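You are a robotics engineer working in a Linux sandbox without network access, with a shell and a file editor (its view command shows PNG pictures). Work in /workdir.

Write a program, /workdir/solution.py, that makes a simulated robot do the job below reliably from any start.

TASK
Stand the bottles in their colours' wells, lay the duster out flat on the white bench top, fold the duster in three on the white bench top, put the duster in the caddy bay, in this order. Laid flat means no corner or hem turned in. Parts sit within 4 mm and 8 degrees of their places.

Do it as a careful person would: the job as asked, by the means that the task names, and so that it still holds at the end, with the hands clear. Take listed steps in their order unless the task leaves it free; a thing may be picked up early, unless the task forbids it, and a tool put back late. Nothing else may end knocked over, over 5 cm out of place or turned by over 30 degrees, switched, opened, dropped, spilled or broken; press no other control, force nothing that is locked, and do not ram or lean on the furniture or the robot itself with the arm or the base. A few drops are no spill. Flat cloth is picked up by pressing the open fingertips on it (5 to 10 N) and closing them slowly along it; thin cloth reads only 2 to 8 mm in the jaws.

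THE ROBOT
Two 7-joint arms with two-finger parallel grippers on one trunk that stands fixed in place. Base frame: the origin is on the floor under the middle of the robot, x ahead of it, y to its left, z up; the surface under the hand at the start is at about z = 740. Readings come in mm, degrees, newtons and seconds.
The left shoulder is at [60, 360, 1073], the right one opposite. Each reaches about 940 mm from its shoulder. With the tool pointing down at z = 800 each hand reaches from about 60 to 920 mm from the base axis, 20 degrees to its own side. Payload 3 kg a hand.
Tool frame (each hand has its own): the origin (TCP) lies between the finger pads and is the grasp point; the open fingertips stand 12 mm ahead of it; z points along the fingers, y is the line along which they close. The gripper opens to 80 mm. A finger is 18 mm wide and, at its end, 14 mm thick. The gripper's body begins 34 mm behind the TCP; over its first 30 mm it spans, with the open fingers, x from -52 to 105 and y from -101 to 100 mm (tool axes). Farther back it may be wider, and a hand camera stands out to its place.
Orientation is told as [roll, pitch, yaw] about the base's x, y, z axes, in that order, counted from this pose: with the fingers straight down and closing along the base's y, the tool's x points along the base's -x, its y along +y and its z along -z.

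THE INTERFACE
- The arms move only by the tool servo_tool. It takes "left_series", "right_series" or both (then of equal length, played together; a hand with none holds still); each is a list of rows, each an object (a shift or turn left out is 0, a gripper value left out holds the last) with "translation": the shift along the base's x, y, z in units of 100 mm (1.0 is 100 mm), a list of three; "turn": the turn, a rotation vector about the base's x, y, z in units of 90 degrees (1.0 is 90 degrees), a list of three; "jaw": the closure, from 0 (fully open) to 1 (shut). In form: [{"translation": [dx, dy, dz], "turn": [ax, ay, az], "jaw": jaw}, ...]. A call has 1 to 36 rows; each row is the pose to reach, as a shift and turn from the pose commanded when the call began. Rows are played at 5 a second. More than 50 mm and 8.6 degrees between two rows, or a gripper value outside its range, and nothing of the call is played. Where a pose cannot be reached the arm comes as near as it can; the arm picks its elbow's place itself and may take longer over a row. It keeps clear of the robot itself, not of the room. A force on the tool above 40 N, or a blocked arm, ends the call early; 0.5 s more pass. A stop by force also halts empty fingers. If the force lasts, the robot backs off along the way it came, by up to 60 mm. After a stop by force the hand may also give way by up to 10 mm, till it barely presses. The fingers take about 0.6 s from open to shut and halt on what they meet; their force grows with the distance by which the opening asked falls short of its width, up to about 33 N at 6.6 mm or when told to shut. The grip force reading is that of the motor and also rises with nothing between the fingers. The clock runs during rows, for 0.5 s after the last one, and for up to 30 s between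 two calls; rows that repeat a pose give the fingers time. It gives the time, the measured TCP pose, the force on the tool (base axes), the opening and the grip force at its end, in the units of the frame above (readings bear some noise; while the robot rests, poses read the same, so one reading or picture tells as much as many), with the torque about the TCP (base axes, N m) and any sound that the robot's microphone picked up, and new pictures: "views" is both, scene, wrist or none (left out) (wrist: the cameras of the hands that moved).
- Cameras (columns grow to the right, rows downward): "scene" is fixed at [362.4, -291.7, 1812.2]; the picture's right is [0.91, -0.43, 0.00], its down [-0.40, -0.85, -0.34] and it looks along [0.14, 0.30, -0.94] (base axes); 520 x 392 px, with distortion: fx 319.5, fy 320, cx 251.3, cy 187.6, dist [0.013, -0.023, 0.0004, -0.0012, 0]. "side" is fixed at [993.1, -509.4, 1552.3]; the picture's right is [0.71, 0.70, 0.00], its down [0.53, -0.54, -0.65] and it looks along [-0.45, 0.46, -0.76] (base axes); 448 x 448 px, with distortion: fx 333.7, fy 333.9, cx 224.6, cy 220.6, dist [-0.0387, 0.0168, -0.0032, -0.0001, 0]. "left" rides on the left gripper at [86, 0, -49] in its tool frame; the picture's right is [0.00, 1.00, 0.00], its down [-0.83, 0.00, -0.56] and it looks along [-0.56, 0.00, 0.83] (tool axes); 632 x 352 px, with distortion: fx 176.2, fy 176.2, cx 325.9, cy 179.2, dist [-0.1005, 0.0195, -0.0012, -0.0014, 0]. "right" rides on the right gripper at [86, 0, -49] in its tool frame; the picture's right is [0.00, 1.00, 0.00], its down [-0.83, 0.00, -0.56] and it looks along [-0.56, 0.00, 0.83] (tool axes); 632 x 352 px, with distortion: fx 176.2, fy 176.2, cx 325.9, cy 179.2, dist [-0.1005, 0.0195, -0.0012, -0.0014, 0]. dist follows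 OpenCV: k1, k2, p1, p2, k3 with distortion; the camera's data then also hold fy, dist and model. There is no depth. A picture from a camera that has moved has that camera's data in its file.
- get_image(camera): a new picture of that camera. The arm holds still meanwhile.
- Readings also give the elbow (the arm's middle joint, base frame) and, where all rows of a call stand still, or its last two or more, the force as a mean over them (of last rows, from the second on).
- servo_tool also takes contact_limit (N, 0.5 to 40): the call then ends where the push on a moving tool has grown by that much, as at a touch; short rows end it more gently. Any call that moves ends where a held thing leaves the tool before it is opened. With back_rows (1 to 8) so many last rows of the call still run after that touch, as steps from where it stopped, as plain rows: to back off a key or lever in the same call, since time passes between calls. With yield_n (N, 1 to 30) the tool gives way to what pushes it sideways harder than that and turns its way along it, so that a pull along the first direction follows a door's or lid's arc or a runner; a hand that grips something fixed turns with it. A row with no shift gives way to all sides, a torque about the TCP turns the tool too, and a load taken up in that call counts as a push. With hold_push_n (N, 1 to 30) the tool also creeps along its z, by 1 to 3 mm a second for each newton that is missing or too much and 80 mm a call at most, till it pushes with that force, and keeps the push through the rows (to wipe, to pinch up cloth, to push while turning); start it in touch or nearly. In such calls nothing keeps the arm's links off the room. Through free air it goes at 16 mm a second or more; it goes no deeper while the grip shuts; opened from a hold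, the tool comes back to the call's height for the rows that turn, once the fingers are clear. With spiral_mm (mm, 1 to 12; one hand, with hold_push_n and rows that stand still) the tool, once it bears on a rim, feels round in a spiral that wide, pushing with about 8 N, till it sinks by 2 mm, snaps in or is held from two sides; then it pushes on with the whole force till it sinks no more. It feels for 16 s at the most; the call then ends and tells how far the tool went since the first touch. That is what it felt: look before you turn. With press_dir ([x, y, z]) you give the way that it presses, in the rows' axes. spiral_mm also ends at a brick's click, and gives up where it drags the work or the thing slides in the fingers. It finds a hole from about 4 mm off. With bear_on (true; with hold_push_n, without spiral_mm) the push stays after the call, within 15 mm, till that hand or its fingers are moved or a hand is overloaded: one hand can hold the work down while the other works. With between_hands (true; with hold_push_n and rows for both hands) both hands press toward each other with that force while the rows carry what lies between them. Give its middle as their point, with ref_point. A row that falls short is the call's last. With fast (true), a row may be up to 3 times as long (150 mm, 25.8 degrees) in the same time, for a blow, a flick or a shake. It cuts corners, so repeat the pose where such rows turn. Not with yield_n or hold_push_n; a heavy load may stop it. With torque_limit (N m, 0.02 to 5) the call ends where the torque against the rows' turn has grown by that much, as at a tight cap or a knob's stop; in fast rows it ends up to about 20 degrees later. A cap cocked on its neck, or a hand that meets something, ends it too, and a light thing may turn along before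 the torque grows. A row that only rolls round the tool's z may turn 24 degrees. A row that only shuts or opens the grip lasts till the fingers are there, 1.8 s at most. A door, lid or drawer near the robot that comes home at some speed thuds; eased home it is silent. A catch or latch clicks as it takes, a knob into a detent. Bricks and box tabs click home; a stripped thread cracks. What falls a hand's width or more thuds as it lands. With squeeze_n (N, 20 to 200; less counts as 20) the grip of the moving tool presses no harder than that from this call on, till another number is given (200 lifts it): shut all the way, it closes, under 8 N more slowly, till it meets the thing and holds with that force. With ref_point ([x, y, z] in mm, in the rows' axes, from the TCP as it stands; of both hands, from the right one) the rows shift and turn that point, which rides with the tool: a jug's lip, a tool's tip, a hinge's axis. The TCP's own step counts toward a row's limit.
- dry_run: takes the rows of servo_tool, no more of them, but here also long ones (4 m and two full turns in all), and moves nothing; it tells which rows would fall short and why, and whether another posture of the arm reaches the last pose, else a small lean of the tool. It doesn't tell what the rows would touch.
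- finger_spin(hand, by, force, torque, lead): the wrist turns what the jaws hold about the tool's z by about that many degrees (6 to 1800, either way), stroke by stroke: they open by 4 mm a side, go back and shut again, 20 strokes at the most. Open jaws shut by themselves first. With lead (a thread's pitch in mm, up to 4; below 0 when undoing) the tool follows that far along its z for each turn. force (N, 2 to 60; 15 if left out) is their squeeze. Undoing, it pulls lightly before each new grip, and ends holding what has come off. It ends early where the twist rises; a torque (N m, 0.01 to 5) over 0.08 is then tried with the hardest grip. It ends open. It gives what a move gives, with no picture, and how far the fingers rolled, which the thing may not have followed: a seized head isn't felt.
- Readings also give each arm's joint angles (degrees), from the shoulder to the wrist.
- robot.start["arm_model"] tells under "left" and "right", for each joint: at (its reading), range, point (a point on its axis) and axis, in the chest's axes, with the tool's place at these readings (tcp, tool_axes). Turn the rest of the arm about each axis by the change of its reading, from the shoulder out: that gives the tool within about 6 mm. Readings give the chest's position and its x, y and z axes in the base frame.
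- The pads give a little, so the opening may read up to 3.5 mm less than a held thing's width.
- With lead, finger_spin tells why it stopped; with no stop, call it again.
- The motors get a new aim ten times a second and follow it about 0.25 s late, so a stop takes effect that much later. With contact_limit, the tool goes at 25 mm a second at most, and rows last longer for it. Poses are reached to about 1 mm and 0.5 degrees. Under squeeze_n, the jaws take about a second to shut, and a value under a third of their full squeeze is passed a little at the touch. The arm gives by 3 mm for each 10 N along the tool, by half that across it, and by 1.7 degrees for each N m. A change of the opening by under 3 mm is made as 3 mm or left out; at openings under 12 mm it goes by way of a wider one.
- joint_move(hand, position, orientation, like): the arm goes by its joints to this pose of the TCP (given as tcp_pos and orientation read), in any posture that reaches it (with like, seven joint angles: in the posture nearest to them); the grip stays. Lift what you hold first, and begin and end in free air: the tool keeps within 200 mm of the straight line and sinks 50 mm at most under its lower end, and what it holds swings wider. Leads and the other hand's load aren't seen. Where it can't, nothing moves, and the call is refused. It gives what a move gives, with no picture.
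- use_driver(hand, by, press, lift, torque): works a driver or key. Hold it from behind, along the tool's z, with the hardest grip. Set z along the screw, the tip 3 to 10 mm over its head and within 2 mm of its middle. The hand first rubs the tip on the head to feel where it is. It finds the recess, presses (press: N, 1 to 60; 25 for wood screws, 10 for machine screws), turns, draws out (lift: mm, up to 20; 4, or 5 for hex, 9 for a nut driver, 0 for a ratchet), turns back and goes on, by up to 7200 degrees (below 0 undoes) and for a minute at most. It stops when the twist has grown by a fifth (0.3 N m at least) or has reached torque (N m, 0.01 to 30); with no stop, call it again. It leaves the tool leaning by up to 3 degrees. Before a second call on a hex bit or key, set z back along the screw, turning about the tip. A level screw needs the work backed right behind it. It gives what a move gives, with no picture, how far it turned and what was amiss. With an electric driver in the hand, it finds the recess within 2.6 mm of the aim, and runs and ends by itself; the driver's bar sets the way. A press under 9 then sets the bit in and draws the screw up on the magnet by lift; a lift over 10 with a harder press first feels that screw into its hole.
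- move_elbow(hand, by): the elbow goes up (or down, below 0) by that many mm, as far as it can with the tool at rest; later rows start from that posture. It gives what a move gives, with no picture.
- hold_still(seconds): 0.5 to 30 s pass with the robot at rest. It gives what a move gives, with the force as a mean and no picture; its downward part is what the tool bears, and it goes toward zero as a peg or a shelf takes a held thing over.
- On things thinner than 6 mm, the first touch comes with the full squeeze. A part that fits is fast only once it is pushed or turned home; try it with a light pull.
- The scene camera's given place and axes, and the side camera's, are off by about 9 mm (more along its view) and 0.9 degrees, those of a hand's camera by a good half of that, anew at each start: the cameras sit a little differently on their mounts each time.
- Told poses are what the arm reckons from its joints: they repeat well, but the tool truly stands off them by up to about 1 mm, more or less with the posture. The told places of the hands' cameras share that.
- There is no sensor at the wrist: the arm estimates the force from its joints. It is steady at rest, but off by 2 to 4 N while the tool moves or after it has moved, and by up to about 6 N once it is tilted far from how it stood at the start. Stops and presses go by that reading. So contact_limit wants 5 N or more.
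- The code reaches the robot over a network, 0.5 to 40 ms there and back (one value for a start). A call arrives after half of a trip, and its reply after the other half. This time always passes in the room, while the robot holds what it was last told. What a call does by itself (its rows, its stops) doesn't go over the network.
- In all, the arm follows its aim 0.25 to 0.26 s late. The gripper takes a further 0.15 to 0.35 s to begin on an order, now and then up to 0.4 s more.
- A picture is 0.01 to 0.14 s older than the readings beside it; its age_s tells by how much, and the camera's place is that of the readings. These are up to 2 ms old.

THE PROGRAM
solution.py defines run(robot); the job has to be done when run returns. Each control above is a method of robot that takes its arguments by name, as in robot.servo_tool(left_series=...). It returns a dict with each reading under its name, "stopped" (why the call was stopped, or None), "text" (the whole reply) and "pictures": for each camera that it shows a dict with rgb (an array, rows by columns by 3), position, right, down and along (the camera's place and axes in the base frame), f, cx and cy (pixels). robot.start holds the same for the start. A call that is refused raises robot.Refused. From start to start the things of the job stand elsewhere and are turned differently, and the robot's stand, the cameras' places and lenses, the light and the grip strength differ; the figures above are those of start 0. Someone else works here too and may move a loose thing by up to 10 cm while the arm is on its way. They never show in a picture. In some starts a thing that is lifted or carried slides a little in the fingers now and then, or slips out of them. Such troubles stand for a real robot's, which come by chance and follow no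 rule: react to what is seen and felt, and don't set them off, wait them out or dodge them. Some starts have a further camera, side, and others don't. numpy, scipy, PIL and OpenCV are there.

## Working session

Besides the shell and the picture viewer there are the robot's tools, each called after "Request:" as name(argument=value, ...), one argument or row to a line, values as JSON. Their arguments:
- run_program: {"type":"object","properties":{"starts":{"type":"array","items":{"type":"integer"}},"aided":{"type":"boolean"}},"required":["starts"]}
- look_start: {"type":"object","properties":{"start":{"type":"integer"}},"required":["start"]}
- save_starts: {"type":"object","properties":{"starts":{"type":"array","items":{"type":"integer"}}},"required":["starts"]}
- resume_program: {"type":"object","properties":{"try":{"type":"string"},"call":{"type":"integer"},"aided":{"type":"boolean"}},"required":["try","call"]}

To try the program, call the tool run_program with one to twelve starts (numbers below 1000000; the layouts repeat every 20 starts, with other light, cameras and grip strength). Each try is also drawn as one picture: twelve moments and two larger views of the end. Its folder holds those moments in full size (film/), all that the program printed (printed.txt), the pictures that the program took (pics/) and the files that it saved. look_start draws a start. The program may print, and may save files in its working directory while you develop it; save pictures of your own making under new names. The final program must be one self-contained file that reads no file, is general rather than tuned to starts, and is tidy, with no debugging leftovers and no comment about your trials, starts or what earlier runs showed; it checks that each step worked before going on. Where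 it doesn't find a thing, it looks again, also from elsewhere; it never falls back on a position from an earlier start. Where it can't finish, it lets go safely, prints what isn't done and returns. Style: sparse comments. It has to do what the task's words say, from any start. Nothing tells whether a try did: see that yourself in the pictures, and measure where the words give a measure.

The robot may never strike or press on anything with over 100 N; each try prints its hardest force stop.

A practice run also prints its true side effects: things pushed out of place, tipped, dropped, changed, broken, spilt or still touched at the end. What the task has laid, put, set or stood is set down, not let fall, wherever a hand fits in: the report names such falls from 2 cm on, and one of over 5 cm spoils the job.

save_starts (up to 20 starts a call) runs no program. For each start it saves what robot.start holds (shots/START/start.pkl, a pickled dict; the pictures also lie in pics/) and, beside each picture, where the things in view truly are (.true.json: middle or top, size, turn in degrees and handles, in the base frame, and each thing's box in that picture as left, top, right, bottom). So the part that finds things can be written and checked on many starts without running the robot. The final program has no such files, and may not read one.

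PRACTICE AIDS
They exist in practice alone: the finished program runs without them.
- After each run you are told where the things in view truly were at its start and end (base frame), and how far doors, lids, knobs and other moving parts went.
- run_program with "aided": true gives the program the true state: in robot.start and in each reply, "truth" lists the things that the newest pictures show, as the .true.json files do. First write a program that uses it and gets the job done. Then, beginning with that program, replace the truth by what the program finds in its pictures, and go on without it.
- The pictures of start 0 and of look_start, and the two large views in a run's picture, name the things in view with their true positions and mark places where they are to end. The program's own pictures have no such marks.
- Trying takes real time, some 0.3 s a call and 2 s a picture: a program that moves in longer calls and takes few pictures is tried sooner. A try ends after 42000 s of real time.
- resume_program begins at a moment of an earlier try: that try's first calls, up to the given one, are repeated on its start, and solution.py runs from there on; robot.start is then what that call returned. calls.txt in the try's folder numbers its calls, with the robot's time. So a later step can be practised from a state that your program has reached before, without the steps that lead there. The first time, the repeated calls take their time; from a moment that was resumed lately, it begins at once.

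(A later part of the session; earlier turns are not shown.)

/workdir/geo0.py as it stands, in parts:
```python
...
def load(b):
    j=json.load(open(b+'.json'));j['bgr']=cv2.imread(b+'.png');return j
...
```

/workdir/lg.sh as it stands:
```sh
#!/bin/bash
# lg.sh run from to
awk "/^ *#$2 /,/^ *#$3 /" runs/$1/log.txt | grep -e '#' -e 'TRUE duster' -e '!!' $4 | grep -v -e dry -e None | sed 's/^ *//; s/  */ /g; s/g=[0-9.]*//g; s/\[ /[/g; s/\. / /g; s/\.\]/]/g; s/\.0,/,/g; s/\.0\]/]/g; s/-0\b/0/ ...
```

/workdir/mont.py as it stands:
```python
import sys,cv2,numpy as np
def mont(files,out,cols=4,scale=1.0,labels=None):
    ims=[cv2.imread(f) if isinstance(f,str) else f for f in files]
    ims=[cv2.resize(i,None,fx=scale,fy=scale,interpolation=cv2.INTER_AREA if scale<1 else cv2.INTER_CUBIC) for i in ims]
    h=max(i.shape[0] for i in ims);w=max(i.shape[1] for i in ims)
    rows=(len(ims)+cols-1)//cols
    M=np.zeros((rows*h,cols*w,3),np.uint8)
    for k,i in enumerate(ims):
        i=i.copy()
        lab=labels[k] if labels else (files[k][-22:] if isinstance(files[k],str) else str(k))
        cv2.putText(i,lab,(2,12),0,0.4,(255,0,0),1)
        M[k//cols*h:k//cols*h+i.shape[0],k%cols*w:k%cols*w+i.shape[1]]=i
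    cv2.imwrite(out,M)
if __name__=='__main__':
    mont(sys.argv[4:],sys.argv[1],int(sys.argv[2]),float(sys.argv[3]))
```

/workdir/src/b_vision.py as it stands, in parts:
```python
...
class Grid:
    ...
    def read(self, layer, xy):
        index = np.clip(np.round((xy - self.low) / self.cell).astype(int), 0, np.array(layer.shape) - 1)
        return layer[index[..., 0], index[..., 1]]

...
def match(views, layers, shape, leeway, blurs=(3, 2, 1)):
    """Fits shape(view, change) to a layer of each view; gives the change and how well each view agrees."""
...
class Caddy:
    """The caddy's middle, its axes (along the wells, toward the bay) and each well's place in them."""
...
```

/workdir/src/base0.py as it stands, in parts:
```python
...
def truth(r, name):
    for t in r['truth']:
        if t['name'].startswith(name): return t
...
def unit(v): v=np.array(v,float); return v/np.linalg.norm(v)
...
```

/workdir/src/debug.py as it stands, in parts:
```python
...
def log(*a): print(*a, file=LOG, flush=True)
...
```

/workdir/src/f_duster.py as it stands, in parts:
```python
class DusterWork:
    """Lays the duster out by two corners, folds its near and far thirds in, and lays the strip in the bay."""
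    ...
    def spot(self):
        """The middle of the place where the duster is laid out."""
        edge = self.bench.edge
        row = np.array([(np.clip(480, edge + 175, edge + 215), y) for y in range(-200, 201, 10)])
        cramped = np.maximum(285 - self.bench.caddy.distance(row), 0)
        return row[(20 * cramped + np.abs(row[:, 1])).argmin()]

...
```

```bash
cd /workdir && for x in "44 127 136" "48 133 141" "58 152 161" "53 249 258" "59 331 349"; do set -- $x; echo "== $x"; ./lg.sh 033_start$1 $2 $3 | grep -v TRUE; done
```

```text
== 44 127 136
#127 t=271.4 l22 [638.7 126.7 901.4][-164 0 0] F[-2 0 2] w=29.5 q3=-98 r22 [448.2 99.4 897.6][5 1 0] F[-1 -2 0] w=30.4 q3=39 
#128 t=272.9 l5 [649.1 113.1 824 ][-172 0 0] F[-2 0 0] w=29.5 q3=-105 r5 [444.3 103 823.7][1 0 0] F[-1 -1 -1] w=30.4 q3=34 
#129 t=274.9 l6 [648.4 111.7 762.3][-171 0 0] F[-1 -2 0] w=29.5 q3=-111 r6 [447.1 101.7 762 ][1 0 0] F[-1 -3 1] w=30.4 q3=28 
#130 t=277.5 l6 [648.6 111.8 756.7][-171 0 0] F[-1 -2 8] w=29.5 q3=-111 r6 [447.5 102.5 755.2][1 0 0] F[-1 -1 8] w=29.4 q3=27 
#131 t=278.6 l1 [648.8 112 757 ][-171 0 0] F[-1 -1 9] w=5.0 q3=-111 r1 [447.3 102 755.4][1 0 0] F[0 -2 8] w=3.9 q3=27 
#132 t=279.5 l2 [648 112.3 764.9][-171 0 0] F[-3 -1 -1] w=4.6 q3=-110 r2 [447.2 101.6 762.6][1 0 0] F[-1 -2 -1] w=3.9 q3=28 
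#133 t=280.6 l3 [647.9 112.2 815.1][-171 0 0] F[-2 0 1] w=4.6 q3=-106 r3 [447.3 101.9 813.5][1 0 0] F[-1 -2 -2] w=3.9 q3=31 
#134 t=282.2 l18 [662.7 109.9 852.9][-156 0 0] F[-2 1 0] w=4.6 q3=-96 r18 [494.5 66.8 848.4][16 0 0] F[-1 -2 -2] w=3.9 q3=36 {'right hand out of reach, approached as far as the arm can': 'row 3 (row 3
!! Retry in carry:1200 call 134
#135 t=284.1 l7 [662.1 109.8 770.7][-156 0 0] F[-2 0 2] w=4.6 q3=-105 r7 [495 67.3 770.4][16 0 0] F[0 -1 1] w=3.9 q3=31 
#136 t=285.2 l1 [662.2 109.5 770.9][-156 0 0] F[-2 0 1] w=39.8 q3=-105 r1 [494 67 770.6][16 0 0] F[0 -2 0] w=39.9 q3=31 
== 48 133 141
#133 t=292.9 l16 [493.6 -29 824 ][8 0 0] F[2 0 0] w=29.6 q3=14 r16 [709.5 -39.9 824.1][175 0 0] F[0 -2 0] w=30.4 q3=50 
#134 t=295.2 l6 [496 -28.9 761.6][8 0 0] F[1 0 2] w=29.6 q3=7 r6 [707.5 -38.1 762.6][175 0 0] F[-1 1 2] w=30.4 q3=46 
#135 t=296.9 l6 [496.2 -29.3 755.7][8 0 0] F[1 2 8] w=29.6 q3=6 r6 [708.4 -38.4 755.3][175 0 0] F[-1 -2 6] w=30.4 q3=46 
#136 t=298.9 l1 [496.3 -29.6 755.9][8 0 0] F[0 1 8] w=4.1 q3=6 r1 [708.6 -38.3 755.2][175 1 0] F[0 -1 7] w=4.1 q3=46 
#137 t=299.8 l2 [495.7 -29.1 764.6][8 0 0] F[1 -1 0] w=3.9 q3=6 r2 [707.9 -38.8 763 ][175 0 0] F[1 -1 -1] w=3.9 q3=46 
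#138 t=301.0 l3 [495.5 -28.6 815.1][8 0 0] F[0 -1 0] w=3.9 q3=5 r3 [708 -38.9 813.1][175 0 0] F[0 -2 -1] w=3.9 q3=48 
#139 t=302.4 l17 [493.4 -24.4 820.7][5 0 0] F[0 0 -1] w=3.9 q3=6 r17 [687.4 -43.3 825.9][169 0 0] F[0 -1 0] w=3.9 q3=72 {'left hand out of reach, approached as far as the arm can': 'row 1 (row 1: the 
!! Retry in carry:1200 call 139
#140 t=303.9 l5 [492.9 -25.3 770.9][6 0 0] F[0 0 0] w=3.9 q3=4 r5 [687.3 -42.4 771.3][169 0 0] F[0 0 1] w=3.9 q3=69 
#141 t=305.1 l1 [493.1 -25.4 770.7][5 0 0] F[0 0 1] w=40.0 q3=4 r1 [687.4 -42.8 770.9][169 0 0] F[0 -2 1] w=40.0 q3=69 
== 58 152 161
#152 t=326.2 l17 [324.8 -69.2 824.2][-7 0 0] F[2 -3 1] w=29.5 q3=24 r17 [556.5 -100.4 823.5][174 0 0] F[0 0 -1] w=29.8 q3=31 
#153 t=328.3 l6 [323.9 -72.1 761.7][-7 0 0] F[1 -2 2] w=29.5 q3=18 r6 [553.9 -100.5 762.7][174 0 0] F[0 0 0] w=29.8 q3=26 
#154 t=330.0 l6 [324 -72.3 756 ][-7 0 0] F[1 0 6] w=29.5 q3=17 r6 [554.4 -99.6 755.3][174 0 0] F[0 -1 8] w=29.8 q3=25 
#155 t=331.7 l6 [324.2 -72.8 755.7][-7 0 0] F[1 0 7] w=29.5 q3=17 r6 [554.4 -99.6 755.3][174 0 0] F[-1 -1 8] w=29.8 q3=25 
#156 t=334.1 l1 [324.5 -73 755.8][-7 0 0] F[0 -1 8] w=3.6 q3=17 r1 [554.2 -99.3 755.2][174 0 0] F[0 0 8] w=3.8 q3=25 
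#157 t=335.0 l2 [324 -72.1 763.8][-7 0 0] F[2 -2 0] w=3.6 q3=18 r2 [553.3 -100.5 763.3][174 0 0] F[0 0 -1] w=3.8 q3=26 
#158 t=336.1 l3 [323.9 -72 814 ][-7 0 0] F[2 -1 -1] w=3.6 q3=23 r3 [553.8 -101.1 813.9][174 0 0] F[0 0 -1] w=3.8 q3=31 
#159 t=339.8 l17 [298.9 -4.5 888.6][-37 0 0] F[1 -2 -2] w=3.6 q3=85 r17 [434.1 -105.6 896.2][140 0 0] F[0 -1 -1] w=3.6 q3=88 {'left hand out of reach, approached as far as the arm can': 'row 6 (row 6:
!! Retry in carry:1200 call 159
#160 t=344.2 l19 [432.4 -3.3 768.7][-38 -1 1] F[-7 3 -1] w=3.6 q3=42 r19 [437.8 -107.7 771.1][140 -1 0] F[6 -5 3] w=3.6 q3=67 
#161 t=345.5 l1 [432 -3.5 768.6][-38 -1 1] F[-7 1 -1] w=39.6 q3=42 r1 [437.9 -107.8 770.8][140 -1 0] F[6 -5 2] w=39.6 q3=67 
== 53 249 258
#249 t=576.4 l16 [360.8 -23.1 823.9][0 0 0] F[1 0 -1] w=30.0 q3=25 r16 [596.7 -32.4 822.9][172 0 0] F[0 -1 -1] w=30.2 q3=36 {'stops so far': '1, the hardest at 40 N'}
#250 t=578.4 l6 [363.7 -23.5 762.1][0 0 0] F[0 1 -1] w=30.0 q3=17 r6 [592.4 -29.9 763.5][172 0 0] F[0 -1 3] w=30.2 q3=31 {'stops so far': '1, the hardest at 40 N'}
#251 t=580.1 l6 [364.2 -24.1 755 ][0 0 0] F[-2 3 10] w=30.0 q3=16 r6 [591.7 -29.5 756.3][172 0 0] F[0 -1 5] w=30.2 q3=31 {'stops so far': '1, the hardest at 40 N'}
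#252 t=581.9 l6 [364 -24 755.1][0 0 0] F[0 2 7] w=30.0 q3=16 r6 [592 -29.2 755.9][172 0 0] F[0 -2 8] w=30.2 q3=31 {'stops so far': '1, the hardest at 40 N'}
#253 t=587.4 l1 [364.7 -24 755.1][0 0 0] F[0 2 10] w=3.8 q3=16 r1 [592.2 -29 755.8][172 0 0] F[0 0 6] w=3.6 q3=31 {'stops so far': '1, the hardest at 40 N'}
#254 t=588.3 l2 [363.9 -23.3 762.7][0 0 0] F[1 0 -2] w=3.6 q3=17 r2 [591.8 -30.3 765 ][172 0 0] F[-2 0 -1] w=3.5 q3=32 {'stops so far': '1, the hardest at 40 N'}
#255 t=589.4 l3 [363.6 -23.1 812.6][0 0 0] F[2 1 0] w=3.6 q3=23 r3 [591.9 -29.9 815.2][172 0 0] F[-2 0 -1] w=3.5 q3=35 {'stops so far': '1, the hardest at 40 N'}
#256 t=590.7 l17 [400.4 -3.9 843.5][-13 0 0] F[0 0 -1] w=3.5 q3=27 r17 [596.1 -46.6 855.7][156 0 0] F[0 -2 0] w=3.4 q3=35 {'left hand out of reach, approached as far as the arm can': 'row 3 (row 3: th
!! Retry in carry:1200 call 256
#257 t=592.6 l7 [400.4 -3.5 769.2][-13 0 0] F[1 1 0] w=3.6 q3=19 r7 [597 -45.7 770.6][156 0 0] F[0 0 1] w=3.4 q3=29 {'stops so far': '1, the hardest at 40 N'}
#258 t=593.7 l1 [400.3 -3.4 769.3][-13 0 0] F[1 1 -1] w=39.6 q3=19 r1 [596.6 -46.2 770.4][156 0 0] F[1 0 0] w=40.5 q3=29 {'stops so far': '1, the hardest at 40 N'}
== 59 331 349
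#331 t=817.0 l16 [401.9 70 907.7][4 0 0] F[0 0 0] w=30.0 q3=92 r16 [609.4 50.5 893.2][170 -1 0] F[-2 0 0] w=29.6 q3=47 {'left hand out of reach, approached as far as the arm can': 'row 12 (row 12: the
#332 t=819.6 l9 [404.8 40.7 762.2][4 0 0] F[0 1 1] w=30.0 q3=130 r9 [610.4 51.4 763.1][170 0 0] F[-3 -1 0] w=29.6 q3=39 {'stops so far': '1, the hardest at 40 N'}
#333 t=821.3 l6 [404.3 40.9 755.8][4 0 0] F[0 1 5] w=30.0 q3=131 r6 [611 51.5 754.6][170 1 0] F[-1 -1 7] w=29.6 q3=38 {'stops so far': '1, the hardest at 40 N'}
#334 t=823.0 l6 [404.4 40.9 755.5][4 0 0] F[0 1 8] w=30.0 q3=131 r6 [611.1 51.4 754.4][170 1 0] F[-3 -1 9] w=29.6 q3=38 {'stops so far': '1, the hardest at 40 N'}
#335 t=828.5 l1 [405.1 40.9 755.8][5 0 0] F[2 1 7] w=3.8 q3=131 r1 [611.2 51.6 754.6][170 0 0] F[-4 -1 9] w=4.6 q3=38 {'stops so far': '1, the hardest at 40 N'}
#336 t=829.4 l2 [404.5 40.5 765.3][4 0 0] F[0 0 1] w=3.6 q3=129 r2 [610.2 51.1 761.7][170 0 0] F[-3 -1 -2] w=4.4 q3=39 {'stops so far': '1, the hardest at 40 N'}
#337 t=830.5 l3 [404.4 41.3 814.5][4 0 0] F[1 0 0] w=3.6 q3=120 r3 [609.9 50.8 811.4][170 0 0] F[-2 -1 -1] w=4.4 q3=42 {'stops so far': '1, the hardest at 40 N'}
#338 t=831.6 l19 [401.7 42.2 819.8][2 0 0] F[0 0 0] w=3.6 q3=119 r19 [592.1 42.4 823.7][165 0 0] F[-2 -1 -1] w=4.4 q3=55 {'left hand out of reach, approached as far as the arm can': 'row 1 (row 1: the
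!! Retry in carry:1200 call 338
#339 t=833.2 l5 [402.1 42.4 770.2][2 0 0] F[0 0 2] w=3.6 q3=129 r5 [592.6 42.4 770.2][165 0 0] F[-2 0 -2] w=4.4 q3=51 {'stops so far': '1, the hardest at 40 N'}
#340 t=834.3 l1 [401.7 42.4 770.2][2 0 0] F[-1 -1 2] w=39.7 q3=129 r1 [592.1 42 770.2][165 0 0] F[-2 0 -1] w=40.5 q3=51 {'stops so far': '1, the hardest at 40 N'}
#341 t=836.0 l5 [401.3 42 830.6][2 0 0] F[0 0 1] w=39.7 q3=117 r5 [592.2 41.8 830.2][165 0 0] F[-2 0 -1] w=40.5 q3=56 {'stops so far': '1, the hardest at 40 N'}
#342 t=837.6 l26 [401.5 42.5 879 ][2 0 0] F[0 0 1] w=39.7 q3=105 r26 [592.2 42.5 909.7][165 0 0] F[-1 0 0] w=40.5 q3=63 {'left hand out of reach, approached as far as the arm can': 'row 2 (row 2: the 
#343 t=839.2 l6 [405 39 886.3][2 0 0] F[-1 2 0] w=39.7 q3=104 r6 [565.3 22.4 916 ][165 0 0] F[-2 0 -1] w=40.5 q3=93 {'left hand out of reach, approached as far as the arm can': 'row 1 (row 1: the arm 
#344 t=840.3 r14 [557.4 25.6 930.9][158 2 0] F[0 -2 -1] w=80.0 q3=91 {'right hand out of reach, approached as far as the arm can': 'row 3 (row 3: the arm would meet the other arm; short by 8.0 mm and 
#345 t=841.2 l25 [404.4 39.4 897.7][2 0 0] F[0 2 1] w=39.7 q3=100 r25 [557.1 26 956.1][158 2 0] F[-1 -1 -2] w=80.0 q3=93 {'left hand out of reach, approached as far as the arm can': 'row 1 (row 1: the
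#346 t=842.3 l6 [418.2 25.5 918.1][2 -1 0] F[-5 0 1] w=39.7 q3=99 r6 [498.3 -22.4 955.6][157 0 0] F[3 0 0] w=80.0 q3=96 {'left hand out of reach, approached as far as the arm can': 'row 3 (row 3: the 
#347 t=844.2 stopped (left hand): the force on the tool passed its limit at 53 N (the readings are from after the stop) (ha {'stops so far': '2, the hardest at 53 N', 'stopped (left hand)': 'the force
#348 t=845.5 r8 [516.1 -33.8 945 ][107 1 6] F[-2 1 1] w=80.0 q3=78 stopped in row 4 (right hand): the force on the tool passed its limit at 47 N (the readings are from after the {'right hand out of re
```

```bash
cd /workdir && cat dev/t22.py dev/lib.py dev/looks.py; cd dev; python t22.py 033 2>&1 | cut -c1-400 | head -40
```

```text
from t9 import *
import re
for run in rundirs(sys.argv[1]):
    txt=open(f'/workdir/runs/{run}/printed.txt').read(); L=dict(pickle.load(open(f'/workdir/runs/{run}/looks.pkl','rb')))
    S=pickle.load(open(f'/workdir/runs/{run}/state.pkl','rb')); c=Caddy.__new__(Caddy); c.__dict__=S['caddy']
    class B: edge=S['edge']; caddy=c
    w=DusterWork.__new__(DusterWork); w.bench=B; sp=w.spot()
    out=[]
    for a,k in re.findall(r'(SAME|FLIP|SMOOTH) L(\d+)',txt)[:9]:
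        out.append(a[:2]+str((L[int(k)]-sp).round().astype(int)).replace('  ',' ').replace('[ ','['))
    print(run[-2:],S['edge'],sp,' '.join(out))
import sys,glob,json,pickle,time,os
sys.path.insert(0,'/workdir')
exec(''.join(open(f).read() for f in sorted(glob.glob('/workdir/src/[a-z]_*.py'))))
from mont import mont
np.set_printoptions(precision=2,suppress=True,linewidth=190)
_s=pickle.load(open('/workdir/shots/3/start.pkl','rb'))
def _mount():
    ts=[];Ms=[]
    for i in range(20):
        s=pickle.load(open(f'/workdir/shots/{i}/start.pkl','rb'))
        for h in HANDS:
            r,p,y=s[h+'_orientation']; R=tool_axes(np.r_[0,0,0,y,p,r]); pc=s['pictures'][h]
            ts.append((pc['position']-np.array(s[h+'_tcp_pos']))@R); Ms.append(np.array([pc[k] for k in('right','down','along')])@R)
    return np.mean(ts,0),np.mean(Ms,0)
MT,MA=_mount()
def loadpic(f):
    j=json.load(open(f[:-4]+'.json')); j['rgb']=cv2.imread(f)[...,::-1].copy(); j['position']=np.array(j['position']); return j
def hand_pose(pc):
    A=np.array([pc[k] for k in('right','down','along')]); R=A.T@MA
    return np.r_[pc['position']-R@MT, Rotation.from_matrix(R@np.diag([-1.,1,-1])).as_euler('ZYX',degrees=True)]
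def files(run,h): return sorted(glob.glob(f'/workdir/runs/{run}/pics/*_{h}.png'))
def view(f,m=np.zeros(6),opening=80):
    pc=loadpic(f); return View(pc,hand_pose(pc),opening,m)
def views(run,h):
    V=[view(f) for f in files(run,h)]; pads=find_pads(V[:4])
    m=least_squares(lambda m:mount_error(V[0],pads,m),np.zeros(6)).x
    return [view(f,m) for f in files(run,h)],pads,m
NAMES=dict(blue='glass cleaner bottle',red='bath cleaner bottle',yellow='wood polish bottle',green='air freshener bottle')
def truth(st):
    T={}
    for f in glob.glob(f'/workdir/shots/{st%20}/pics/*.true.json'): T.update({t['name']:t for t in json.load(open(f))['things']})
    for f in glob.glob(f'/workdir/runs/019_start{st%20+20}/truth2.pkl'): T={**pickle.load(open(f,'rb')),**T}
    return T
def load(run,name):
    pc,hp,w,m,T=pickle.load(open(glob.glob(f'/workdir/runs/{run}/v{name}.pkl')[0],'rb'))
    pc['rgb']=cv2.imdecode(pc['rgb'],1)[...,::-1].copy(); v=View(pc,hp,w,m); v.T=T; return v
def rundirs(n,*sts): return [os.path.basename(f) for f in sorted(glob.glob(f'/workdir/runs/{int(n):03d}_*')) if not sts or f.split('start')[-1] in sts]
from t9 import *
# looks.py run scale cols slice [starts]
sc=float(sys.argv[2]); cols=int(sys.argv[3]); ims=[];labs=[]
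for n in sys.argv[1].split(','):
 for run in rundirs(n,*sys.argv[5:]):
    try: L=eval("pickle.load(open(f'/workdir/runs/{run}/looks.pkl','rb'))["+sys.argv[4]+"]")
    except FileNotFoundError: continue
    for k,mid in L:
        v=load(run,f'{k:03d}?'); d=Duster([v],mid,FarCaddy())
        ims.append(draw(d,v,half=165,cell=1/sc)); labs.append(f'{run[9:]}:{k} {v.T.get("duster",{}).get("lies_open")}')
mont(ims,'../v/a.png',cols,1,labs)
43 220.0 [435.   0.] FL[-15  3] SA[12 -9] SM[28 4]
44 368.0 [543.   0.] FL[10 6] SA[-18 -19] FL[-25  6] SA[5 4] SM[2 -60] SA[-4 3] SM[-10 -52] SA[-16  1] SM[-22 -55]
47 268.0 [480. 100.] FL[17 -3] SA[-11  7] SM[12 41]
48 412.0 [587.   0.] FL[9 12] SA[4 -5] SM[-4 9]
49 268.0 [480.   0.] FL[-16  2] SA[11 -4] SM[41 -13]
50 320.0 [495.   0.] FL[16 -5] SA[-11  0] SM[24 -37]
51 216.0 [431. 100.] FL[16 -3] SA[-15 -5] SM[-59 -22] SM[-61 -18] SM[-56 19] SM[-40  4] SA[84 5] SA[86 1] SA[84 -8]
53 220.0 [435.   0.] FL[17 -10] SA[-2 -9] SM[8 53] SA[20 6] FL[-8 10] SA[-2 0] SM[31 36] SM[53 78] SA[11 4]
55 268.0 [480.  50.] FL[-18 -3] SA[6 4] SM[31 34]
56 316.0 [491.   0.] FL[16 1] SA[0 -11] SM[-17 23]
58 220.0 [435.   0.] SA[49 -24] SA[64 -19] FL[10 0] SM[-2 -16] SA[5 11] FL[-3 -5] SA[0 0] SM[14 -30] SA[89 2]
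59 268.0 [480.   0.] FL[-16 -1] SA[10 -9] SM[29 -32] SA[12 -8] SM[32 -65] SA[16 -8] SM[-14 -52] SA[-16  2] SM[-3 -55]
```

```bash
cd /workdir && sed -n '/spread\[/,+16p' runs/033_start43/log.txt | head -40 | cut -c1-260
```

```text
  spread[{left:[338,-1,[ 550.8  -11.   754.  -176.4    0.     0. ]],right:[101,1,[342.1 -19.7 754.   25.5   0.    0. ]]},8,True]
    take[{left:[338,-1,[ 550.8  -11.   754.  -176.4    0.     0. ]],right:[101,1,[342.1 -19.7 754.   25.5   0.    0. ]]},8]
      #111 t=244.7 l22 [541.1  29.4 910.2][-162.    0.   -0.] F[-0.  0.  0.] w=29.6 q3=-101 r22 [350.1  -8.1 900.6][31.  2. -0.] F[-1.  0. -1.] w=29.9 q3=44   
      #112 t=246.5 l6 [550.4 -11.2 823.6][-177.    0.    0.] F[ 1.  0. -1.] w=29.6 q3=-111 r6 [341.9 -20.  824.1][25.  0.  0.] F[ 0.  0. -1.] w=29.9 q3=35   
      pinch[{left:[ 548.2  -11.6  754.  -176.4    0.     0. ],right:[342.1 -19.7 754.   25.5   0.    0. ]}]
        #113 t=248.6 l6 [548.  -11.4 762.2][-176.   -0.    0.] F[0. 1. 1.] w=29.6 q3=-116 r6 [341.8 -20.4 761.6][25.  0.  0.] F[0. 0. 0.] w=29.9 q3=22   
        #114 t=250.3 l6 [548.7 -11.2 756. ][-176.   -0.   -0.] F[-1.  2.  8.] w=29.6 q3=-117 r6 [342.2 -19.  755.6][25. -0.  0.] F[-0. -2.  7.] w=29.9 q3=21   
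        #115 t=255.8 l1 [548.  -12.2 755.7][-176.    0.    0.] F[ 0. -0.  7.] w=3.8 q3=-117 r1 [342.5 -18.5 755.5][25. -0.  0.] F[-2. -0.  8.] w=4.1 q3=21   
        #116 t=257.5 l2 [548.1 -12.3 765.7][-176.    0.   -0.] F[-1.  1.  0.] w=3.5 q3=-116 r2 [342.3 -19.7 765. ][25. -0.  0.] F[-0. -0.  0.] w=4.1 q3=23   
    take -> {left:[ 548.2  -11.6  754.  -176.4    0.     0. ],right:[342.1 -19.7 754.   25.5   0.    0. ]}
    #117 t=258.7 l3 [548.  -11.7 815.1][-176.    0.   -0.] F[-0. -0. -0.] w=3.5 q3=-112 r3 [342.2 -20.  814.9][25. -0.  0.] F[-1.  0.  0.] w=4.1 q3=33   
    #118 t=262.6 l17 [ 615.   101.1 1019.9][-90.  -0.   0.] F[-0. -2.  0.] w=3.5 q3=-99 r17 [ 615.6 -101.7 1019.8][90.  0. -0.] F[0. 1. 0.] w=4.1 q3=46   
    #119 t=265.6 l12 [ 615.1  118.8 1019.9][-90.   0.   0.] F[ 0. -1.  1.] w=3.5 q3=-98 r12 [ 614.8 -118.5 1020.2][90.  0. -0.] F[ 0.  1. -2.] w=4.1 q3=46   
    #120 t=270.9 l24 [330.1 118.6 772.3][-90.   0.   0.] F[2. 0. 0.] w=3.5 q3=-117 r24 [ 329.7 -118.6  772.9][90. -0.  0.] F[0. 0. 1.] w=4.1 q3=24   
    #121 t=272.0 l1 [330.1 118.5 772.4][-90.   0.   0.] F[1. 1. 0.] w=29.6 q3=-117 r1 [ 329.7 -118.6  772.9][90. -0.  0.] F[-0. -0.  1.] w=30.2 q3=24   
    #122 t=273.8 l5 [329.6 119.  831.4][-90.   0.   0.] F[-1. -0.  0.] w=29.6 q3=-100 r5 [ 330.1 -119.   832.2][90. -0.  0.] F[ 0.  1. -1.] w=30.2 q3=57   
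  look[]
  spread[{left:[482,-1,[508.7 123.7 754.  -88.9   0.    0. ]],right:[219,1,[ 510.9 -108.1  754.    80.2    0.     0. ]]},3,False]
    take[{left:[482,-1,[508.7 123.7 754.  -88.9   0.    0. ]],right:[219,1,[ 510.9 -108.1  754.    80.2    0.     0. ]]},3]
      #127 t=288.9 l16 [508.6 123.6 824.5][-89.  -0.   0.] F[ 1.  0. -0.] w=29.6 q3=5 r16 [ 510.3 -108.5  823.5][80.  0. -0.] F[ 0.  0. -0.] w=30.2 q3=50   
      pinch[{left:[508.5 123.5 754.  -88.9   0.    0. ],right:[ 508.1 -105.   754.    80.2    0.     0. ]}]
        #128 t=291.0 l6 [508.6 123.2 761.5][-89.  -0.  -0.] F[-0.  0.  2.] w=29.6 q3=4 r6 [ 508.5 -105.1  762.4][80.  0.  0.] F[-0. -0. -0.] w=30.2 q3=40   
        #129 t=292.7 l6 [508.2 123.6 755.1][-89.  -0.  -0.] F[-2.  1.  9.] w=29.6 q3=4 r6 [ 508.5 -104.7  755.7][80.  0. -0.] F[-1. -1.  8.] w=30.2 q3=39   
        #130 t=298.3 l1 [508.2 123.3 755.4][-89.  -0.  -0.] F[ 0. -1.  5.] w=3.2 q3=4 r1 [ 508.6 -104.4  755.9][80. -0.  0.] F[-0.  1.  6.] w=4.1 q3=39   
        #131 t=299.2 l2 [508.3 123.6 764.6][-89.  -0.  -0.] F[ 0. -2. -0.] w=3.2 q3=4 r2 [ 508.3 -104.6  764.7][80. -0.  0.] F[-1.  1.  0.] w=4.1 q3=40   
    take -> {left:[508.5 123.5 754.  -88.9   0.    0. ],right:[ 508.1 -105.   754.    80.2    0.     0. ]}
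    #132 t=300.3 l3 [507.9 123.5 814.6][-89.  -0.  -0.] F[-1. -1. -1.] w=3.2 q3=5 r3 [ 508.7 -105.   814.4][80. -0.  0.] F[-0.  1. -0.] w=4.1 q3=48   
    #133 t=304.1 l16 [ 254.9  112.7 1020.6][-90.   0.   0.] F[-0.  0. -1.] w=3.2 q3=15 r16 [ 254.9 -112.8 1020.7][90.  0.  0.] F[ 0.  0. -1.] w=4.1 q3=142   
    #134 t=305.6 l5 [ 255.1  116.1 1020.6][-90.   0.   0.] F[-1. -3. -1.] w=3.2 q3=15 r5 [ 255.  -115.  1020.8][90.  0. -0.] F[0. 4. 1.] w=4.1 q3=142  stopped in row 5 (left hand): the force on the tool changed by as much as was asked; the commanded pose now l
    #135 t=310.9 l24 [539.6 113.7 771. ][-90.   0.  -0.] F[-0. -1.  0.] w=3.2 q3=6 r24 [ 539.1 -113.7  771.7][90. -0. -0.] F[-1.  2.  0.] w=4.1 q3=39   
    #136 t=312.0 l1 [540.4 113.2 771. ][-90.   0.  -0.] F[-0. -0.  0.] w=30.2 q3=6 r1 [ 539.3 -114.1  771.5][90. -0. -0.] F[-0.  0.  1.] w=29.9 q3=39   
    #137 t=313.5 l5 [539.6 113.8 830.7][-90.   0.  -0.] F[ 0. -1.  1.] w=30.2 q3=8 r5 [ 540.1 -114.3  830.6][90. -0. -0.] F[-0.  0.  0.] w=29.9 q3=46   
  look[]
    #138 t=317.5 l17 [ 431.   459.4 1080.9][ 0.  0. -0.] F[-0. -0. -0.] w=30.2 q3=-4   
```

```bash
cd /workdir && cat > dev/t23.py <<'EOF'
import re,glob,numpy as np,sys
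rows=[];W=[]
for f in sorted(glob.glob('/workdir/runs/0[23]*/log.txt')):
    L=open(f).read().split('\n')
    for i,l in enumerate(L):
        m=re.match(r'\s*(spread|fold)\[',l)
        if not m or '->' in l: continue
        ind=len(l)-len(l.lstrip()); j=i+1
        while j<len(L) and (len(L[j])-len(L[j].lstrip())>ind or L[j].startswith('!!')): j+=1
        blk=L[i:j]; t=[b for b in blk if b.strip().startswith('pinch[{left') and 'right' in b]
        if not t: continue
        v=[np.array(x.split(),float) for x in re.findall(r':\[([^\]]*)\]',t[0])]
        d=(v[0]-v[1])[:2]; ang=np.degrees(np.arctan2(d[0],d[1]))
        fail=[b for b in blk if b.startswith('!!')]
        meet=any('would meet' in b or 'out of reach' in b for b in blk if b.strip().startswith('#') and 'dry' not in b)
        k=blk.index(t[0]); ws=None
        for b in blk[k:]:
            if re.search(r' l2 ',b): ws=[float(x) for x in re.findall(r'w=([\d.]+)',b)]; break
        slip=any('left the tool' in b for b in blk)
        rows.append((m.group(1),f[14:25],round(ang),round(np.linalg.norm(d)),meet,bool(fail),ws,slip,(fail or [''])[0][-18:]))
for r in sorted([r for r in rows if abs(r[2])>35],key=lambda r:abs(r[2])): print(*r)
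print('weak');
for r in sorted([r for r in rows if r[6] and (min(r[6])<3.1 or r[7])],key=lambda r:min(r[6])): print(*r)
print(len(rows), np.percentile([min(r[6]) for r in rows if r[6]],[5,10,25,50,75,95]))
EOF
python dev/t23.py
```

```text
spread 033_start58 -37 174 False False [6.0, 3.1] False 
spread 033_start58 -42 207 False False [4.1, 4.1] False 
spread 033_start55 67 132 False False [5.0, 4.0] False 
spread 030_start57 -68 214 False False [4.8, 4.2] False 
spread 031_start57 72 208 False False [3.6, 4.5] False 
spread 022_start40 73 130 False False [3.8, 3.8] False 
spread 033_start58 74 194 False False [6.5, 7.2] False 
spread 033_start59 -75 206 False False [3.0, 3.4] False 
spread 030_start52 76 166 False False [3.8, 4.1] False 
spread 033_start50 -76 230 False False [4.3, 4.5] False 
spread 022_start44 77 198 False False [4.6, 4.3] False 
spread 022_start43 78 220 False False [4.3, 3.8] False 
spread 030_start49 78 152 False True [7.8, 3.9] False flat:1221 call 257
spread 033_start56 -78 230 False False [4.5, 3.8] False 
spread 022_start42 79 139 False False [2.9, 4.1] False 
spread 030_start49 79 151 False True [7.8, 0.0] True arry:1121 call 237
spread 033_start58 79 201 False False [3.6, 3.8] False 
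spread 030_start44 81 208 True False [6.1, 3.8] False 
spread 030_start45 -81 222 True False [4.1, 4.1] False 
spread 030_start49 81 223 False False [4.1, 4.1] False 
spread 022_start41 -82 220 False False [4.1, 3.8] False 
spread 030_start41 -82 222 False False [3.8, 3.5] False 
spread 033_start49 82 230 False False [4.1, 4.1] False 
spread 033_start53 -82 218 False False [3.8, 3.9] False 
spread 033_start58 -82 215 False False [4.1, 3.6] False 
spread 030_start47 83 221 False False [3.6, 3.8] False 
spread 033_start58 -83 232 True True [3.6, 3.8] False arry:1200 call 159
spread 030_start46 -84 223 False False [4.3, 4.0] False 
spread 033_start53 -84 203 False False [2.7, 4.3] False 
spread 033_start58 84 187 False False [4.1, 4.1] False 
spread 031_start57 85 180 False False [6.2, 3.9] False 
spread 033_start44 -85 229 True True [4.3, 4.2] False arry:1200 call 302
spread 033_start59 85 228 False False [4.0, 3.6] False 
spread 030_start43 86 219 False False [3.5, 3.5] False 
spread 030_start47 86 221 False True [0.0, 3.8] False arry:1121 call 189
spread 033_start44 86 225 False False [3.4, 3.6] False 
spread 033_start44 86 214 False False [3.9, 4.0] False 
spread 033_start44 86 227 False False [3.8, 4.3] False 
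spread 030_start47 87 228 False True [0.0, 4.0] False arry:1121 call 176
spread 033_start44 87 201 True True [4.6, 3.9] False arry:1200 call 134
spread 033_start44 -87 215 True True [2.5, 3.8] False arry:1200 call 388
spread 033_start48 -87 212 True True [3.9, 3.9] False arry:1200 call 139
spread 033_start59 87 208 False False [3.6, 4.4] False 
spread 030_start47 88 226 False True [0.0, 3.6] False arry:1121 call 164
spread 030_start48 -88 226 True False [3.7, 4.1] False 
spread 033_start43 88 206 False False [3.5, 4.1] False 
spread 033_start51 -88 230 False False [3.8, 3.8] False 
spread 033_start53 -88 229 True True [3.6, 3.5] False arry:1200 call 256
spread 033_start59 88 228 False False [3.8, 3.8] False 
spread 030_start47 89 226 False True [0.6, 3.6] False arry:1121 call 151
spread 033_start44 89 212 False False [2.4, 4.0] False 
spread 033_start44 89 235 False False [3.6, 3.8] False 
spread 033_start47 -89 224 False False [4.2, 4.0] False 
spread 033_start58 89 227 False False [4.6, 3.8] False 
spread 030_start47 90 223 False True [0.0, 3.6] False arry:1121 call 139
spread 031_start57 -90 208 True True [3.9, 3.4] False arry:1194 call 478
spread 030_start54 91 222 False False [4.0, 4.7] False 
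spread 033_start59 -93 207 True True [3.6, 4.4] False arry:1200 call 338
spread 033_start59 -93 216 True True [3.4, 3.6] False arry:1200 call 570
spread 033_start51 97 145 True True None False ress:1187 call 382
weak
spread 022_start44 -11 163 False True [3.1, 0.0] False arry:1098 call 123
spread 022_start44 -7 175 False True [0.0, 4.0] True arry:1098 call 135
spread 022_start44 -4 179 False True [0.0, 4.0] True arry:1098 call 147
spread 022_start44 -2 183 False True [0.0, 4.0] False arry:1098 call 159
spread 022_start51 15 207 False True [0.0, 3.4] False arry:1098 call 175
spread 030_start44 -11 160 False True [0.0, 2.5] False arry:1121 call 124
spread 030_start47 90 223 False True [0.0, 3.6] False arry:1121 call 139
spread 030_start47 88 226 False True [0.0, 3.6] False arry:1121 call 164
spread 030_start47 87 228 False True [0.0, 4.0] False arry:1121 call 176
spread 030_start47 86 221 False True [0.0, 3.8] False arry:1121 call 189
spread 030_start49 2 224 False True [4.2, 0.0] False arry:1121 call 184
spread 030_start49 79 151 False True [7.8, 0.0] True arry:1121 call 237
fold 033_start49 -3 233 False True [0.0, 5.8] False arry:1200 call 132
spread 033_start51 -27 201 False True [0.4, 3.8] False arry:1200 call 356
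spread 033_start58 -5 198 False True [4.3, 0.5] True arry:1200 call 620
spread 030_start47 89 226 False True [0.6, 3.6] False arry:1121 call 151
fold 033_start58 -1 213 False True [3.8, 1.9] False fold:1352 call 251
spread 033_start47 -1 226 False False [3.6, 2.0] False 
fold 033_start59 -2 232 False True [2.1, 2.9] True arry:1200 call 136
spread 033_start44 -1 230 False False [2.9, 2.2] False 
spread 033_start51 2 224 False False [3.4, 2.3] False 
fold 033_start59 2 216 False True [2.3, 3.8] False fold:1352 call 454
fold 030_start52 -1 227 False False [3.8, 2.4] False 
spread 033_start44 89 212 False False [2.4, 4.0] False 
spread 033_start58 -26 214 False False [2.4, 4.3] False 
spread 033_start44 -87 215 True True [2.5, 3.8] False arry:1200 call 388
spread 030_start45 3 235 False False [2.6, 8.9] False 
spread 030_start48 -3 235 False False [2.6, 3.7] False 
fold 033_start43 -2 241 False False [3.8, 2.6] False 
spread 033_start56 1 225 False False [2.6, 3.2] False 
spread 030_start52 0 229 False False [2.7, 3.0] False 
fold 033_start51 -5 231 False True [3.4, 2.7] True arry:1200 call 238
spread 033_start51 31 214 False False [2.7, 7.6] False 
spread 033_start53 -84 203 False False [2.7, 4.3] False 
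spread 022_start42 -3 231 False False [2.8, 4.0] False 
fold 030_start46 -1 232 False False [3.1, 2.8] False 
spread 031_start57 3 240 False False [3.9, 2.8] False 
fold 031_start57 -2 228 False False [2.8, 3.6] False 
spread 022_start42 79 139 False False [2.9, 4.1] False 
spread 033_start58 3 204 False False [2.9, 3.6] False 
fold 022_start40 0 229 False False [3.0, 3.8] False 
spread 022_start42 0 230 False True [4.5, 3.0] False flat:1166 call 183
fold 030_start41 -2 238 False False [3.0, 4.3] False 
fold 030_start41 -2 232 False False [4.1, 3.0] False 
fold 030_start45 -4 233 False False [3.0, 4.4] False 
spread 033_start44 -9 178 False False [3.0, 3.3] False 
fold 033_start51 -3 232 False False [3.0, 3.4] False 
fold 033_start56 3 240 False False [3.0, 4.3] False 
spread 033_start59 -75 206 False False [3.0, 3.4] False 
spread 030_start58 3 212 False True [3.6, 3.1] True arry:1121 call 448
224 [0.  2.4 3.1 3.6 3.9 4.3]
```

```bash
cd /workdir && cat > dev/t24.py <<'EOF'
from t9 import *
done={}
for f in sorted(glob.glob('/workdir/runs/0[123]*/state.pkl')):
    st=int(f.split('start')[1].split('/')[0])%20
    try: S=pickle.load(open(f,'rb'))
    except Exception: continue
    if 'leaflet' in S: done[st]=(f,S)
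for st,(f,S) in sorted(done.items()):
    c=Caddy.__new__(Caddy); c.__dict__=S['caddy']
    class B: edge=S['edge']; caddy=c
    w=DusterWork.__new__(DusterWork); w.bench=B; sp=w.spot(); lf=S['leaflet']
    T=truth(st); tl=T.get('caddy leaflet',{})
    if lf is None: print(st,'none'); continue
    foot=lambda y: np.interp(y,[lf[0,1]-1000*unit(lf[3]-lf[0])[1],lf[3,1]+1000*unit(lf[3]-lf[0])[1]],[lf[0,0]-1000*unit(lf[3]-lf[0])[0],lf[3,0]+1000*unit(lf[3]-lf[0])[0]])
    print(st,f[14:17],'edge',S['edge'],'spot',sp,'caddy',c.middle.round(),'leaf y',lf[[0,3],1].round(),'foot-edge',np.round([foot(sp[1]-140)-S['edge'],foot(sp[1]+140)-S['edge']]),'true',tl.get('centre'),tl.get('turn'), 'est',lf.mean(0).round())
EOF
cd dev; python t24.py; cd ..; ./lg.sh 033_start59 180 186; ./lg.sh 033_start53 238 248 | head -20
```

```text
0 022 edge 368.0 spot [543.   0.] caddy [ 575. -400.] leaf y [-155.  263.] foot-edge [455. 425.] true [902.0, 17.0, 873.0] None est [898.  64.]
1 030 edge 268.0 spot [480. 100.] caddy [ 475. -299.] leaf y [-95. 319.] foot-edge [481. 530.] true [865.0, 61.0, 873.0] None est [871.  96.]
2 022 edge 220.0 spot [435.  50.] caddy [ 425. -350.] leaf y [-192.  227.] foot-edge [422. 403.] true [729.0, 11.0, 873.0] None est [731.  25.]
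3 033 edge 220.0 spot [435.   0.] caddy [ 425. -401.] leaf y [-305.  106.] foot-edge [442. 502.] true [768.0, -122.0, 873.0] None est [ 765. -120.]
4 033 edge 368.0 spot [543.   0.] caddy [ 574. -401.] leaf y [-270.  150.] foot-edge [461. 451.] true [923.0, -42.0, 873.0] None est [923. -57.]
5 030 edge 368.0 spot [543.  50.] caddy [ 574. -350.] leaf y [-370.   48.] foot-edge [505. 476.] true [982.0, -138.0, 873.0] None est [ 977. -151.]
6 030 edge 268.0 spot [480.  50.] caddy [ 475. -351.] leaf y [-173.  245.] foot-edge [513. 484.] true [871.0, 15.0, 873.0] None est [864.  46.]
7 033 edge 268.0 spot [480. 100.] caddy [ 475. -301.] leaf y [-87. 320.] foot-edge [458. 528.] true [847.0, 65.0, 873.0] None est [859.  93.]
8 033 edge 412.0 spot [587.   0.] caddy [ 624. -401.] leaf y [ 56. 451.] foot-edge [339. 237.] true None None est [698. 287.]
9 033 edge 268.0 spot [480.   0.] caddy [ 475. -450.] leaf y [-444.  -24.] foot-edge [484. 484.] true [846.0, -229.0, 873.0] None est [ 848. -234.]
10 033 edge 320.0 spot [495.   0.] caddy [ 523. -446.] leaf y [-329.   90.] foot-edge [506. 526.] true [924.0, -96.0, 873.0] None est [ 924. -126.]
11 033 edge 216.0 spot [431. 100.] caddy [ 425. -300.] leaf y [-205.  205.] foot-edge [439. 499.] true [757.0, -30.0, 873.0] None est [758. -20.]
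12 030 edge 320.0 spot [495.   0.] caddy [ 525. -450.] leaf y [-449.  -30.] foot-edge [490. 470.] true [911.0, -226.0, 873.0] None est [ 913. -233.]
13 033 edge 220.0 spot [435.   0.] caddy [ 426. -400.] leaf y [-398.   18.] foot-edge [412. 372.] true [738.0, -209.0, 873.0] None est [ 734. -177.]
14 030 edge 320.0 spot [495. 100.] caddy [ 525. -301.] leaf y [-93. 314.] foot-edge [458. 528.] true [899.0, 48.0, 873.0] None est [909.  87.]
15 033 edge 268.0 spot [480.  50.] caddy [ 475. -350.] leaf y [-337.   77.] foot-edge [480. 530.] true [837.0, -136.0, 873.0] None est [ 836. -147.]
16 033 edge 316.0 spot [491.   0.] caddy [ 525. -401.] leaf y [-427.  -23.] foot-edge [464. 384.] true [899.0, -192.0, 873.0] None est [ 897. -198.]
17 030 edge 320.0 spot [495.  50.] caddy [ 525. -350.] leaf y [-364.   54.] foot-edge [443. 472.] true [849.0, -166.0, 873.0] None est [ 852. -165.]
18 033 edge 220.0 spot [435.   0.] caddy [ 425. -400.] leaf y [-291.  116.] foot-edge [421. 491.] true [747.0, -106.0, 873.0] None est [ 748. -111.]
19 033 edge 268.0 spot [480.   0.] caddy [ 474. -401.] leaf y [-358.   53.] foot-edge [430. 370.] true [794.0, -153.0, 873.0] None est [ 795. -133.]
#180 t=446.6 r5 [513.6 -11.4 965.1][90 20 0] F[-2 -1 0] w=80.0 q3=18 
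#182 t=450.7 l17 [615.4 56.9 824.2][-90 0 0] F[-2 1 1] w=30.0 q3=-6 r17 [618.1 -176.8 824.2][85 0 0] F[-1 -1 -1] w=29.8 q3=12 
#183 t=451.9 l6 [618.5 57.9 805 ][-90 0 1] F[-1 0 1] w=30.0 q3=-6 r6 [617.1 -177.8 803.8][85 0 0] F[-1 0 -1] w=29.8 q3=11 stopped in row 3 (left hand): the force on the tool passed its limit at 40 N (
!! Retry in press:1187 call 183
#184 t=453.0 l1 [617.8 58 805.1][-90 0 1] F[-1 0 1] w=40.1 q3=-6 r1 [616.3 -178.3 803.3][84 0 0] F[0 0 -1] w=39.7 q3=11 {'stops so far': '1, the hardest at 40 N'}
#185 t=454.5 l5 [617.9 58.4 864.9][-90 0 1] F[-1 1 1] w=40.1 q3=-6 r5 [616.2 -178.2 862.6][84 0 0] F[0 0 -2] w=39.7 q3=13 {'stops so far': '1, the hardest at 40 N'}
#186 t=458.2 l16 [429 459.7 1080.3][0 0 0] F[-1 0 0] w=40.1 q3=-21 {'stops so far': '1, the hardest at 40 N'}
#238 t=551.7 l18 [608.7 169.9 842.4][-137 0 0] F[1 1 -2] w=0.0 q3=13 r18 [324.7 -97.6 843.9][43 0 0] F[0 0 0] w=0.0 q3=29 {'stops so far': '1, the hardest at 40 N'}
#239 t=554.8 l13 [364.7 128.9 844.5][-43 0 0] F[2 0 -1] w=0.0 q3=9 r13 [564 -56.4 844.2][137 0 0] F[0 -2 1] w=0.0 q3=30 {'stops so far': '1, the hardest at 40 N'}
#240 t=556.7 l7 [364.4 129 761.7][-43 0 0] F[0 0 -1] w=0.0 q3=3 r7 [564.4 -56.8 761.8][137 0 0] F[-1 0 1] w=0.0 q3=24 {'stops so far': '1, the hardest at 40 N'}
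#241 t=558.4 l6 [365 128.8 755.1][-43 0 0] F[0 1 4] w=0.0 q3=2 r6 [563.8 -57 758.2][137 0 0] F[0 0 1] w=0.0 q3=23 {'stops so far': '1, the hardest at 40 N'}
#242 t=560.1 l6 [364.9 128.9 755.1][-43 0 0] F[0 1 4] w=0.0 q3=2 r6 [563.8 -57 755.8][137 0 0] F[-1 0 4] w=0.0 q3=23 {'stops so far': '1, the hardest at 40 N'}
#243 t=561.1 l2 [362.9 130.4 755.2][-43 0 0] F[2 1 4] w=0.0 q3=2 r2 [566.3 -58.4 755.6][137 0 0] F[-1 1 5] w=0.0 q3=23 {'stops so far': '1, the hardest at 40 N'}
#244 t=565.2 l18 [322 169 843.4][-43 0 0] F[2 1 -2] w=0.0 q3=14 r18 [606.4 -96.9 844.5][137 0 0] F[0 -1 -1] w=0.0 q3=29 {'stops so far': '1, the hardest at 40 N'}
#245 t=568.1 l12 [429.5 460.1 1080.3][0 0 0] F[2 2 0] w=0.0 q3=-10 {'stops so far': '1, the hardest at 40 N'}
#246 t=570.8 r11 [465.5 91 964.5][90 20 0] F[2 -3 1] w=79.9 q3=29 {'stops so far': '1, the hardest at 40 N'}
TRUE duster [489, 77, 743] [[629, 193, 743], [609, -50, 745], [348, -40, 744], [373, 200, 743]] 0.98 754.0
#247 t=572.5 r5 [488.6 132.3 965.9][90 20 0] F[1 -2 1] w=79.9 q3=28 {'stops so far': '1, the hardest at 40 N'}
```

```bash
cd /workdir && grep -h -e leaflet runs/0*_start{28,48}/log.txt | cut -c1-300 | head; grep -h "dry {'" runs/033_start51/log.txt | sed -n 1,6p | cut -c1-330; ./lg.sh 033_start51 174 177; ls shots/8/pics
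```

```text
find_leaflet[[V,V,V,V,V,V,V,V],412.00,<<run_path>.Caddy object at 0x7f3f9b5fd6] -> [[679.5  56.4] [860.8 122.4] [717.2 517.1] [535.8 451.1]]
         TRUE caddy leaflet [1016.0, -62.0, 873.0] 0   
  find_leaflet[[V74l,V74r,V75l,V75r,V76l,V76r,V77l,V77r],412.00,<<run_path>.Caddy object at 0x7f3f9b5fd6] -> [[ 892.6 -335.2] [1085.1 -348.6] [1114.4   70.3] [ 921.9   83.8]]
find_leaflet[[V,V,V,V,V,V,V,V],412.00,<<run_path>.Caddy object at 0x7fc9dddb57] -> [[679.5  56.4] [860.8 122.4] [717.2 517.1] [535.8 451.1]]
         TRUE caddy leaflet [1016.0, -62.0, 873.0] 0   
  #59 dry {'right hand would fall short': 'row 9 (row 9: joint 2, 4 at its end (1 is at the shoulder); short by 46.0 mm and 0.0 degrees; another posture of the arm reaches the last pose)'}
    #99 dry {'left hand would fall short': 'row 5, 6 (row 5: the arm would meet the other arm; short by 29.0 mm and 123.0 degrees; no clear posture reaches the last pose from here; it does with the tool turned by [0.0, -30.0, 0.0] degrees about'}
    #100 dry {'left hand would fall short': 'row 2, 3, 4 (row 2: the arm would meet the other arm; short by 145.0 mm and 13.0 degrees; no clear posture reaches the last pose from here; it does with the tool turned by [-12.0, -9.0, 0.0] degrees a', 'right hand would fall short': 'row 4 (row 4: the arm would meet the other arm; sh
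      #175 dry {'left hand would fall short': 'row 3 (row 3: joint 2, 4 at its end (1 is at the shoulder); short by 129.0 mm and 0.0 degrees; no clear posture reaches the last pose from here; it does with the tool turned by [11.0, -10.0, 0.0] degr'}
      #177 dry {'left hand would fall short': 'row 3 (row 3: joint 2, 4 at its end (1 is at the shoulder); short by 129.0 mm and 0.0 degrees; no clear posture reaches the last pose from here; it does with the tool turned by [12.0, -10.0, 0.0] degr'}
      #179 dry {'left hand would fall short': 'row 3 (row 3: joint 2, 4 at its end (1 is at the shoulder); short by 129.0 mm and 0.0 degrees; no clear posture reaches the last pose from here; it does with the tool turned by [12.0, -9.0, 0.0] degre'}
#174 t=380.5 r12 [371.9 133.1 964.8][90 20 0] F[1 0 0] w=79.8 q3=46 
TRUE duster [370, 83, 743] [[259, -60, 742], [503, -41, 752], [480, 224, 745], [236, 206, 748]] 1.0 752.0
!! Retry in fold:1342 call 175
#176 t=382.0 r4 [370.8 137.7 965.3][90 20 0] F[0 -1 1] w=79.8 q3=46 
000_left.json
000_left.png
000_left.true.json
000_right.json
000_right.png
000_right.true.json
000_scene.json
000_scene.png
000_scene.true.json
000_side.json
000_side.png
000_side.true.jsongrep: runs/0*_start28/log.txt: No such file or directory
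```

Request:
look_start(
  start=8,
)

```text
time: 0.0
left_tcp_pos: [570.8, 292.3, 1021.9]
left_orientation: [0.0, 0.0, 0.1]
left_contact_force: [0.0, 0.0, 0.0]
left_wrist_torque: [0.0, 0.0, 0.0]
left_gripper_width: 80.2
left_finger_force: 0.0
left_joint angles: [5.0, -2.3, 2.5, 128.9, 0.1, 53.3, 7.5]
left_elbow: [128.9, 350.1, 1392.1]
right_tcp_pos: [526.3, -192.0, 999.2]
right_orientation: [0.0, 0.0, 0.0]
right_contact_force: [0.0, 0.0, 0.0]
right_wrist_torque: [0.0, 0.0, 0.0]
right_gripper_width: 80.2
right_finger_force: 0.0
right_joint angles: [15.0, -3.6, 4.8, 134.2, 0.4, 49.3, 19.5]
right_elbow: [117.9, -336.8, 1394.0]
chest position: [-0.1, 0.1, 1073.0]
chest axes: [[1.0, -0.0002, 0.0], [0.0002, 1.0, 0.0], [0.0, 0.0, 1.0]]
pictures: runs/034_start8/pics/000_scene.png, runs/034_start8/pics/000_right.png, runs/034_start8/pics/000_left.png, runs/034_start8/pics/000_side.png
```

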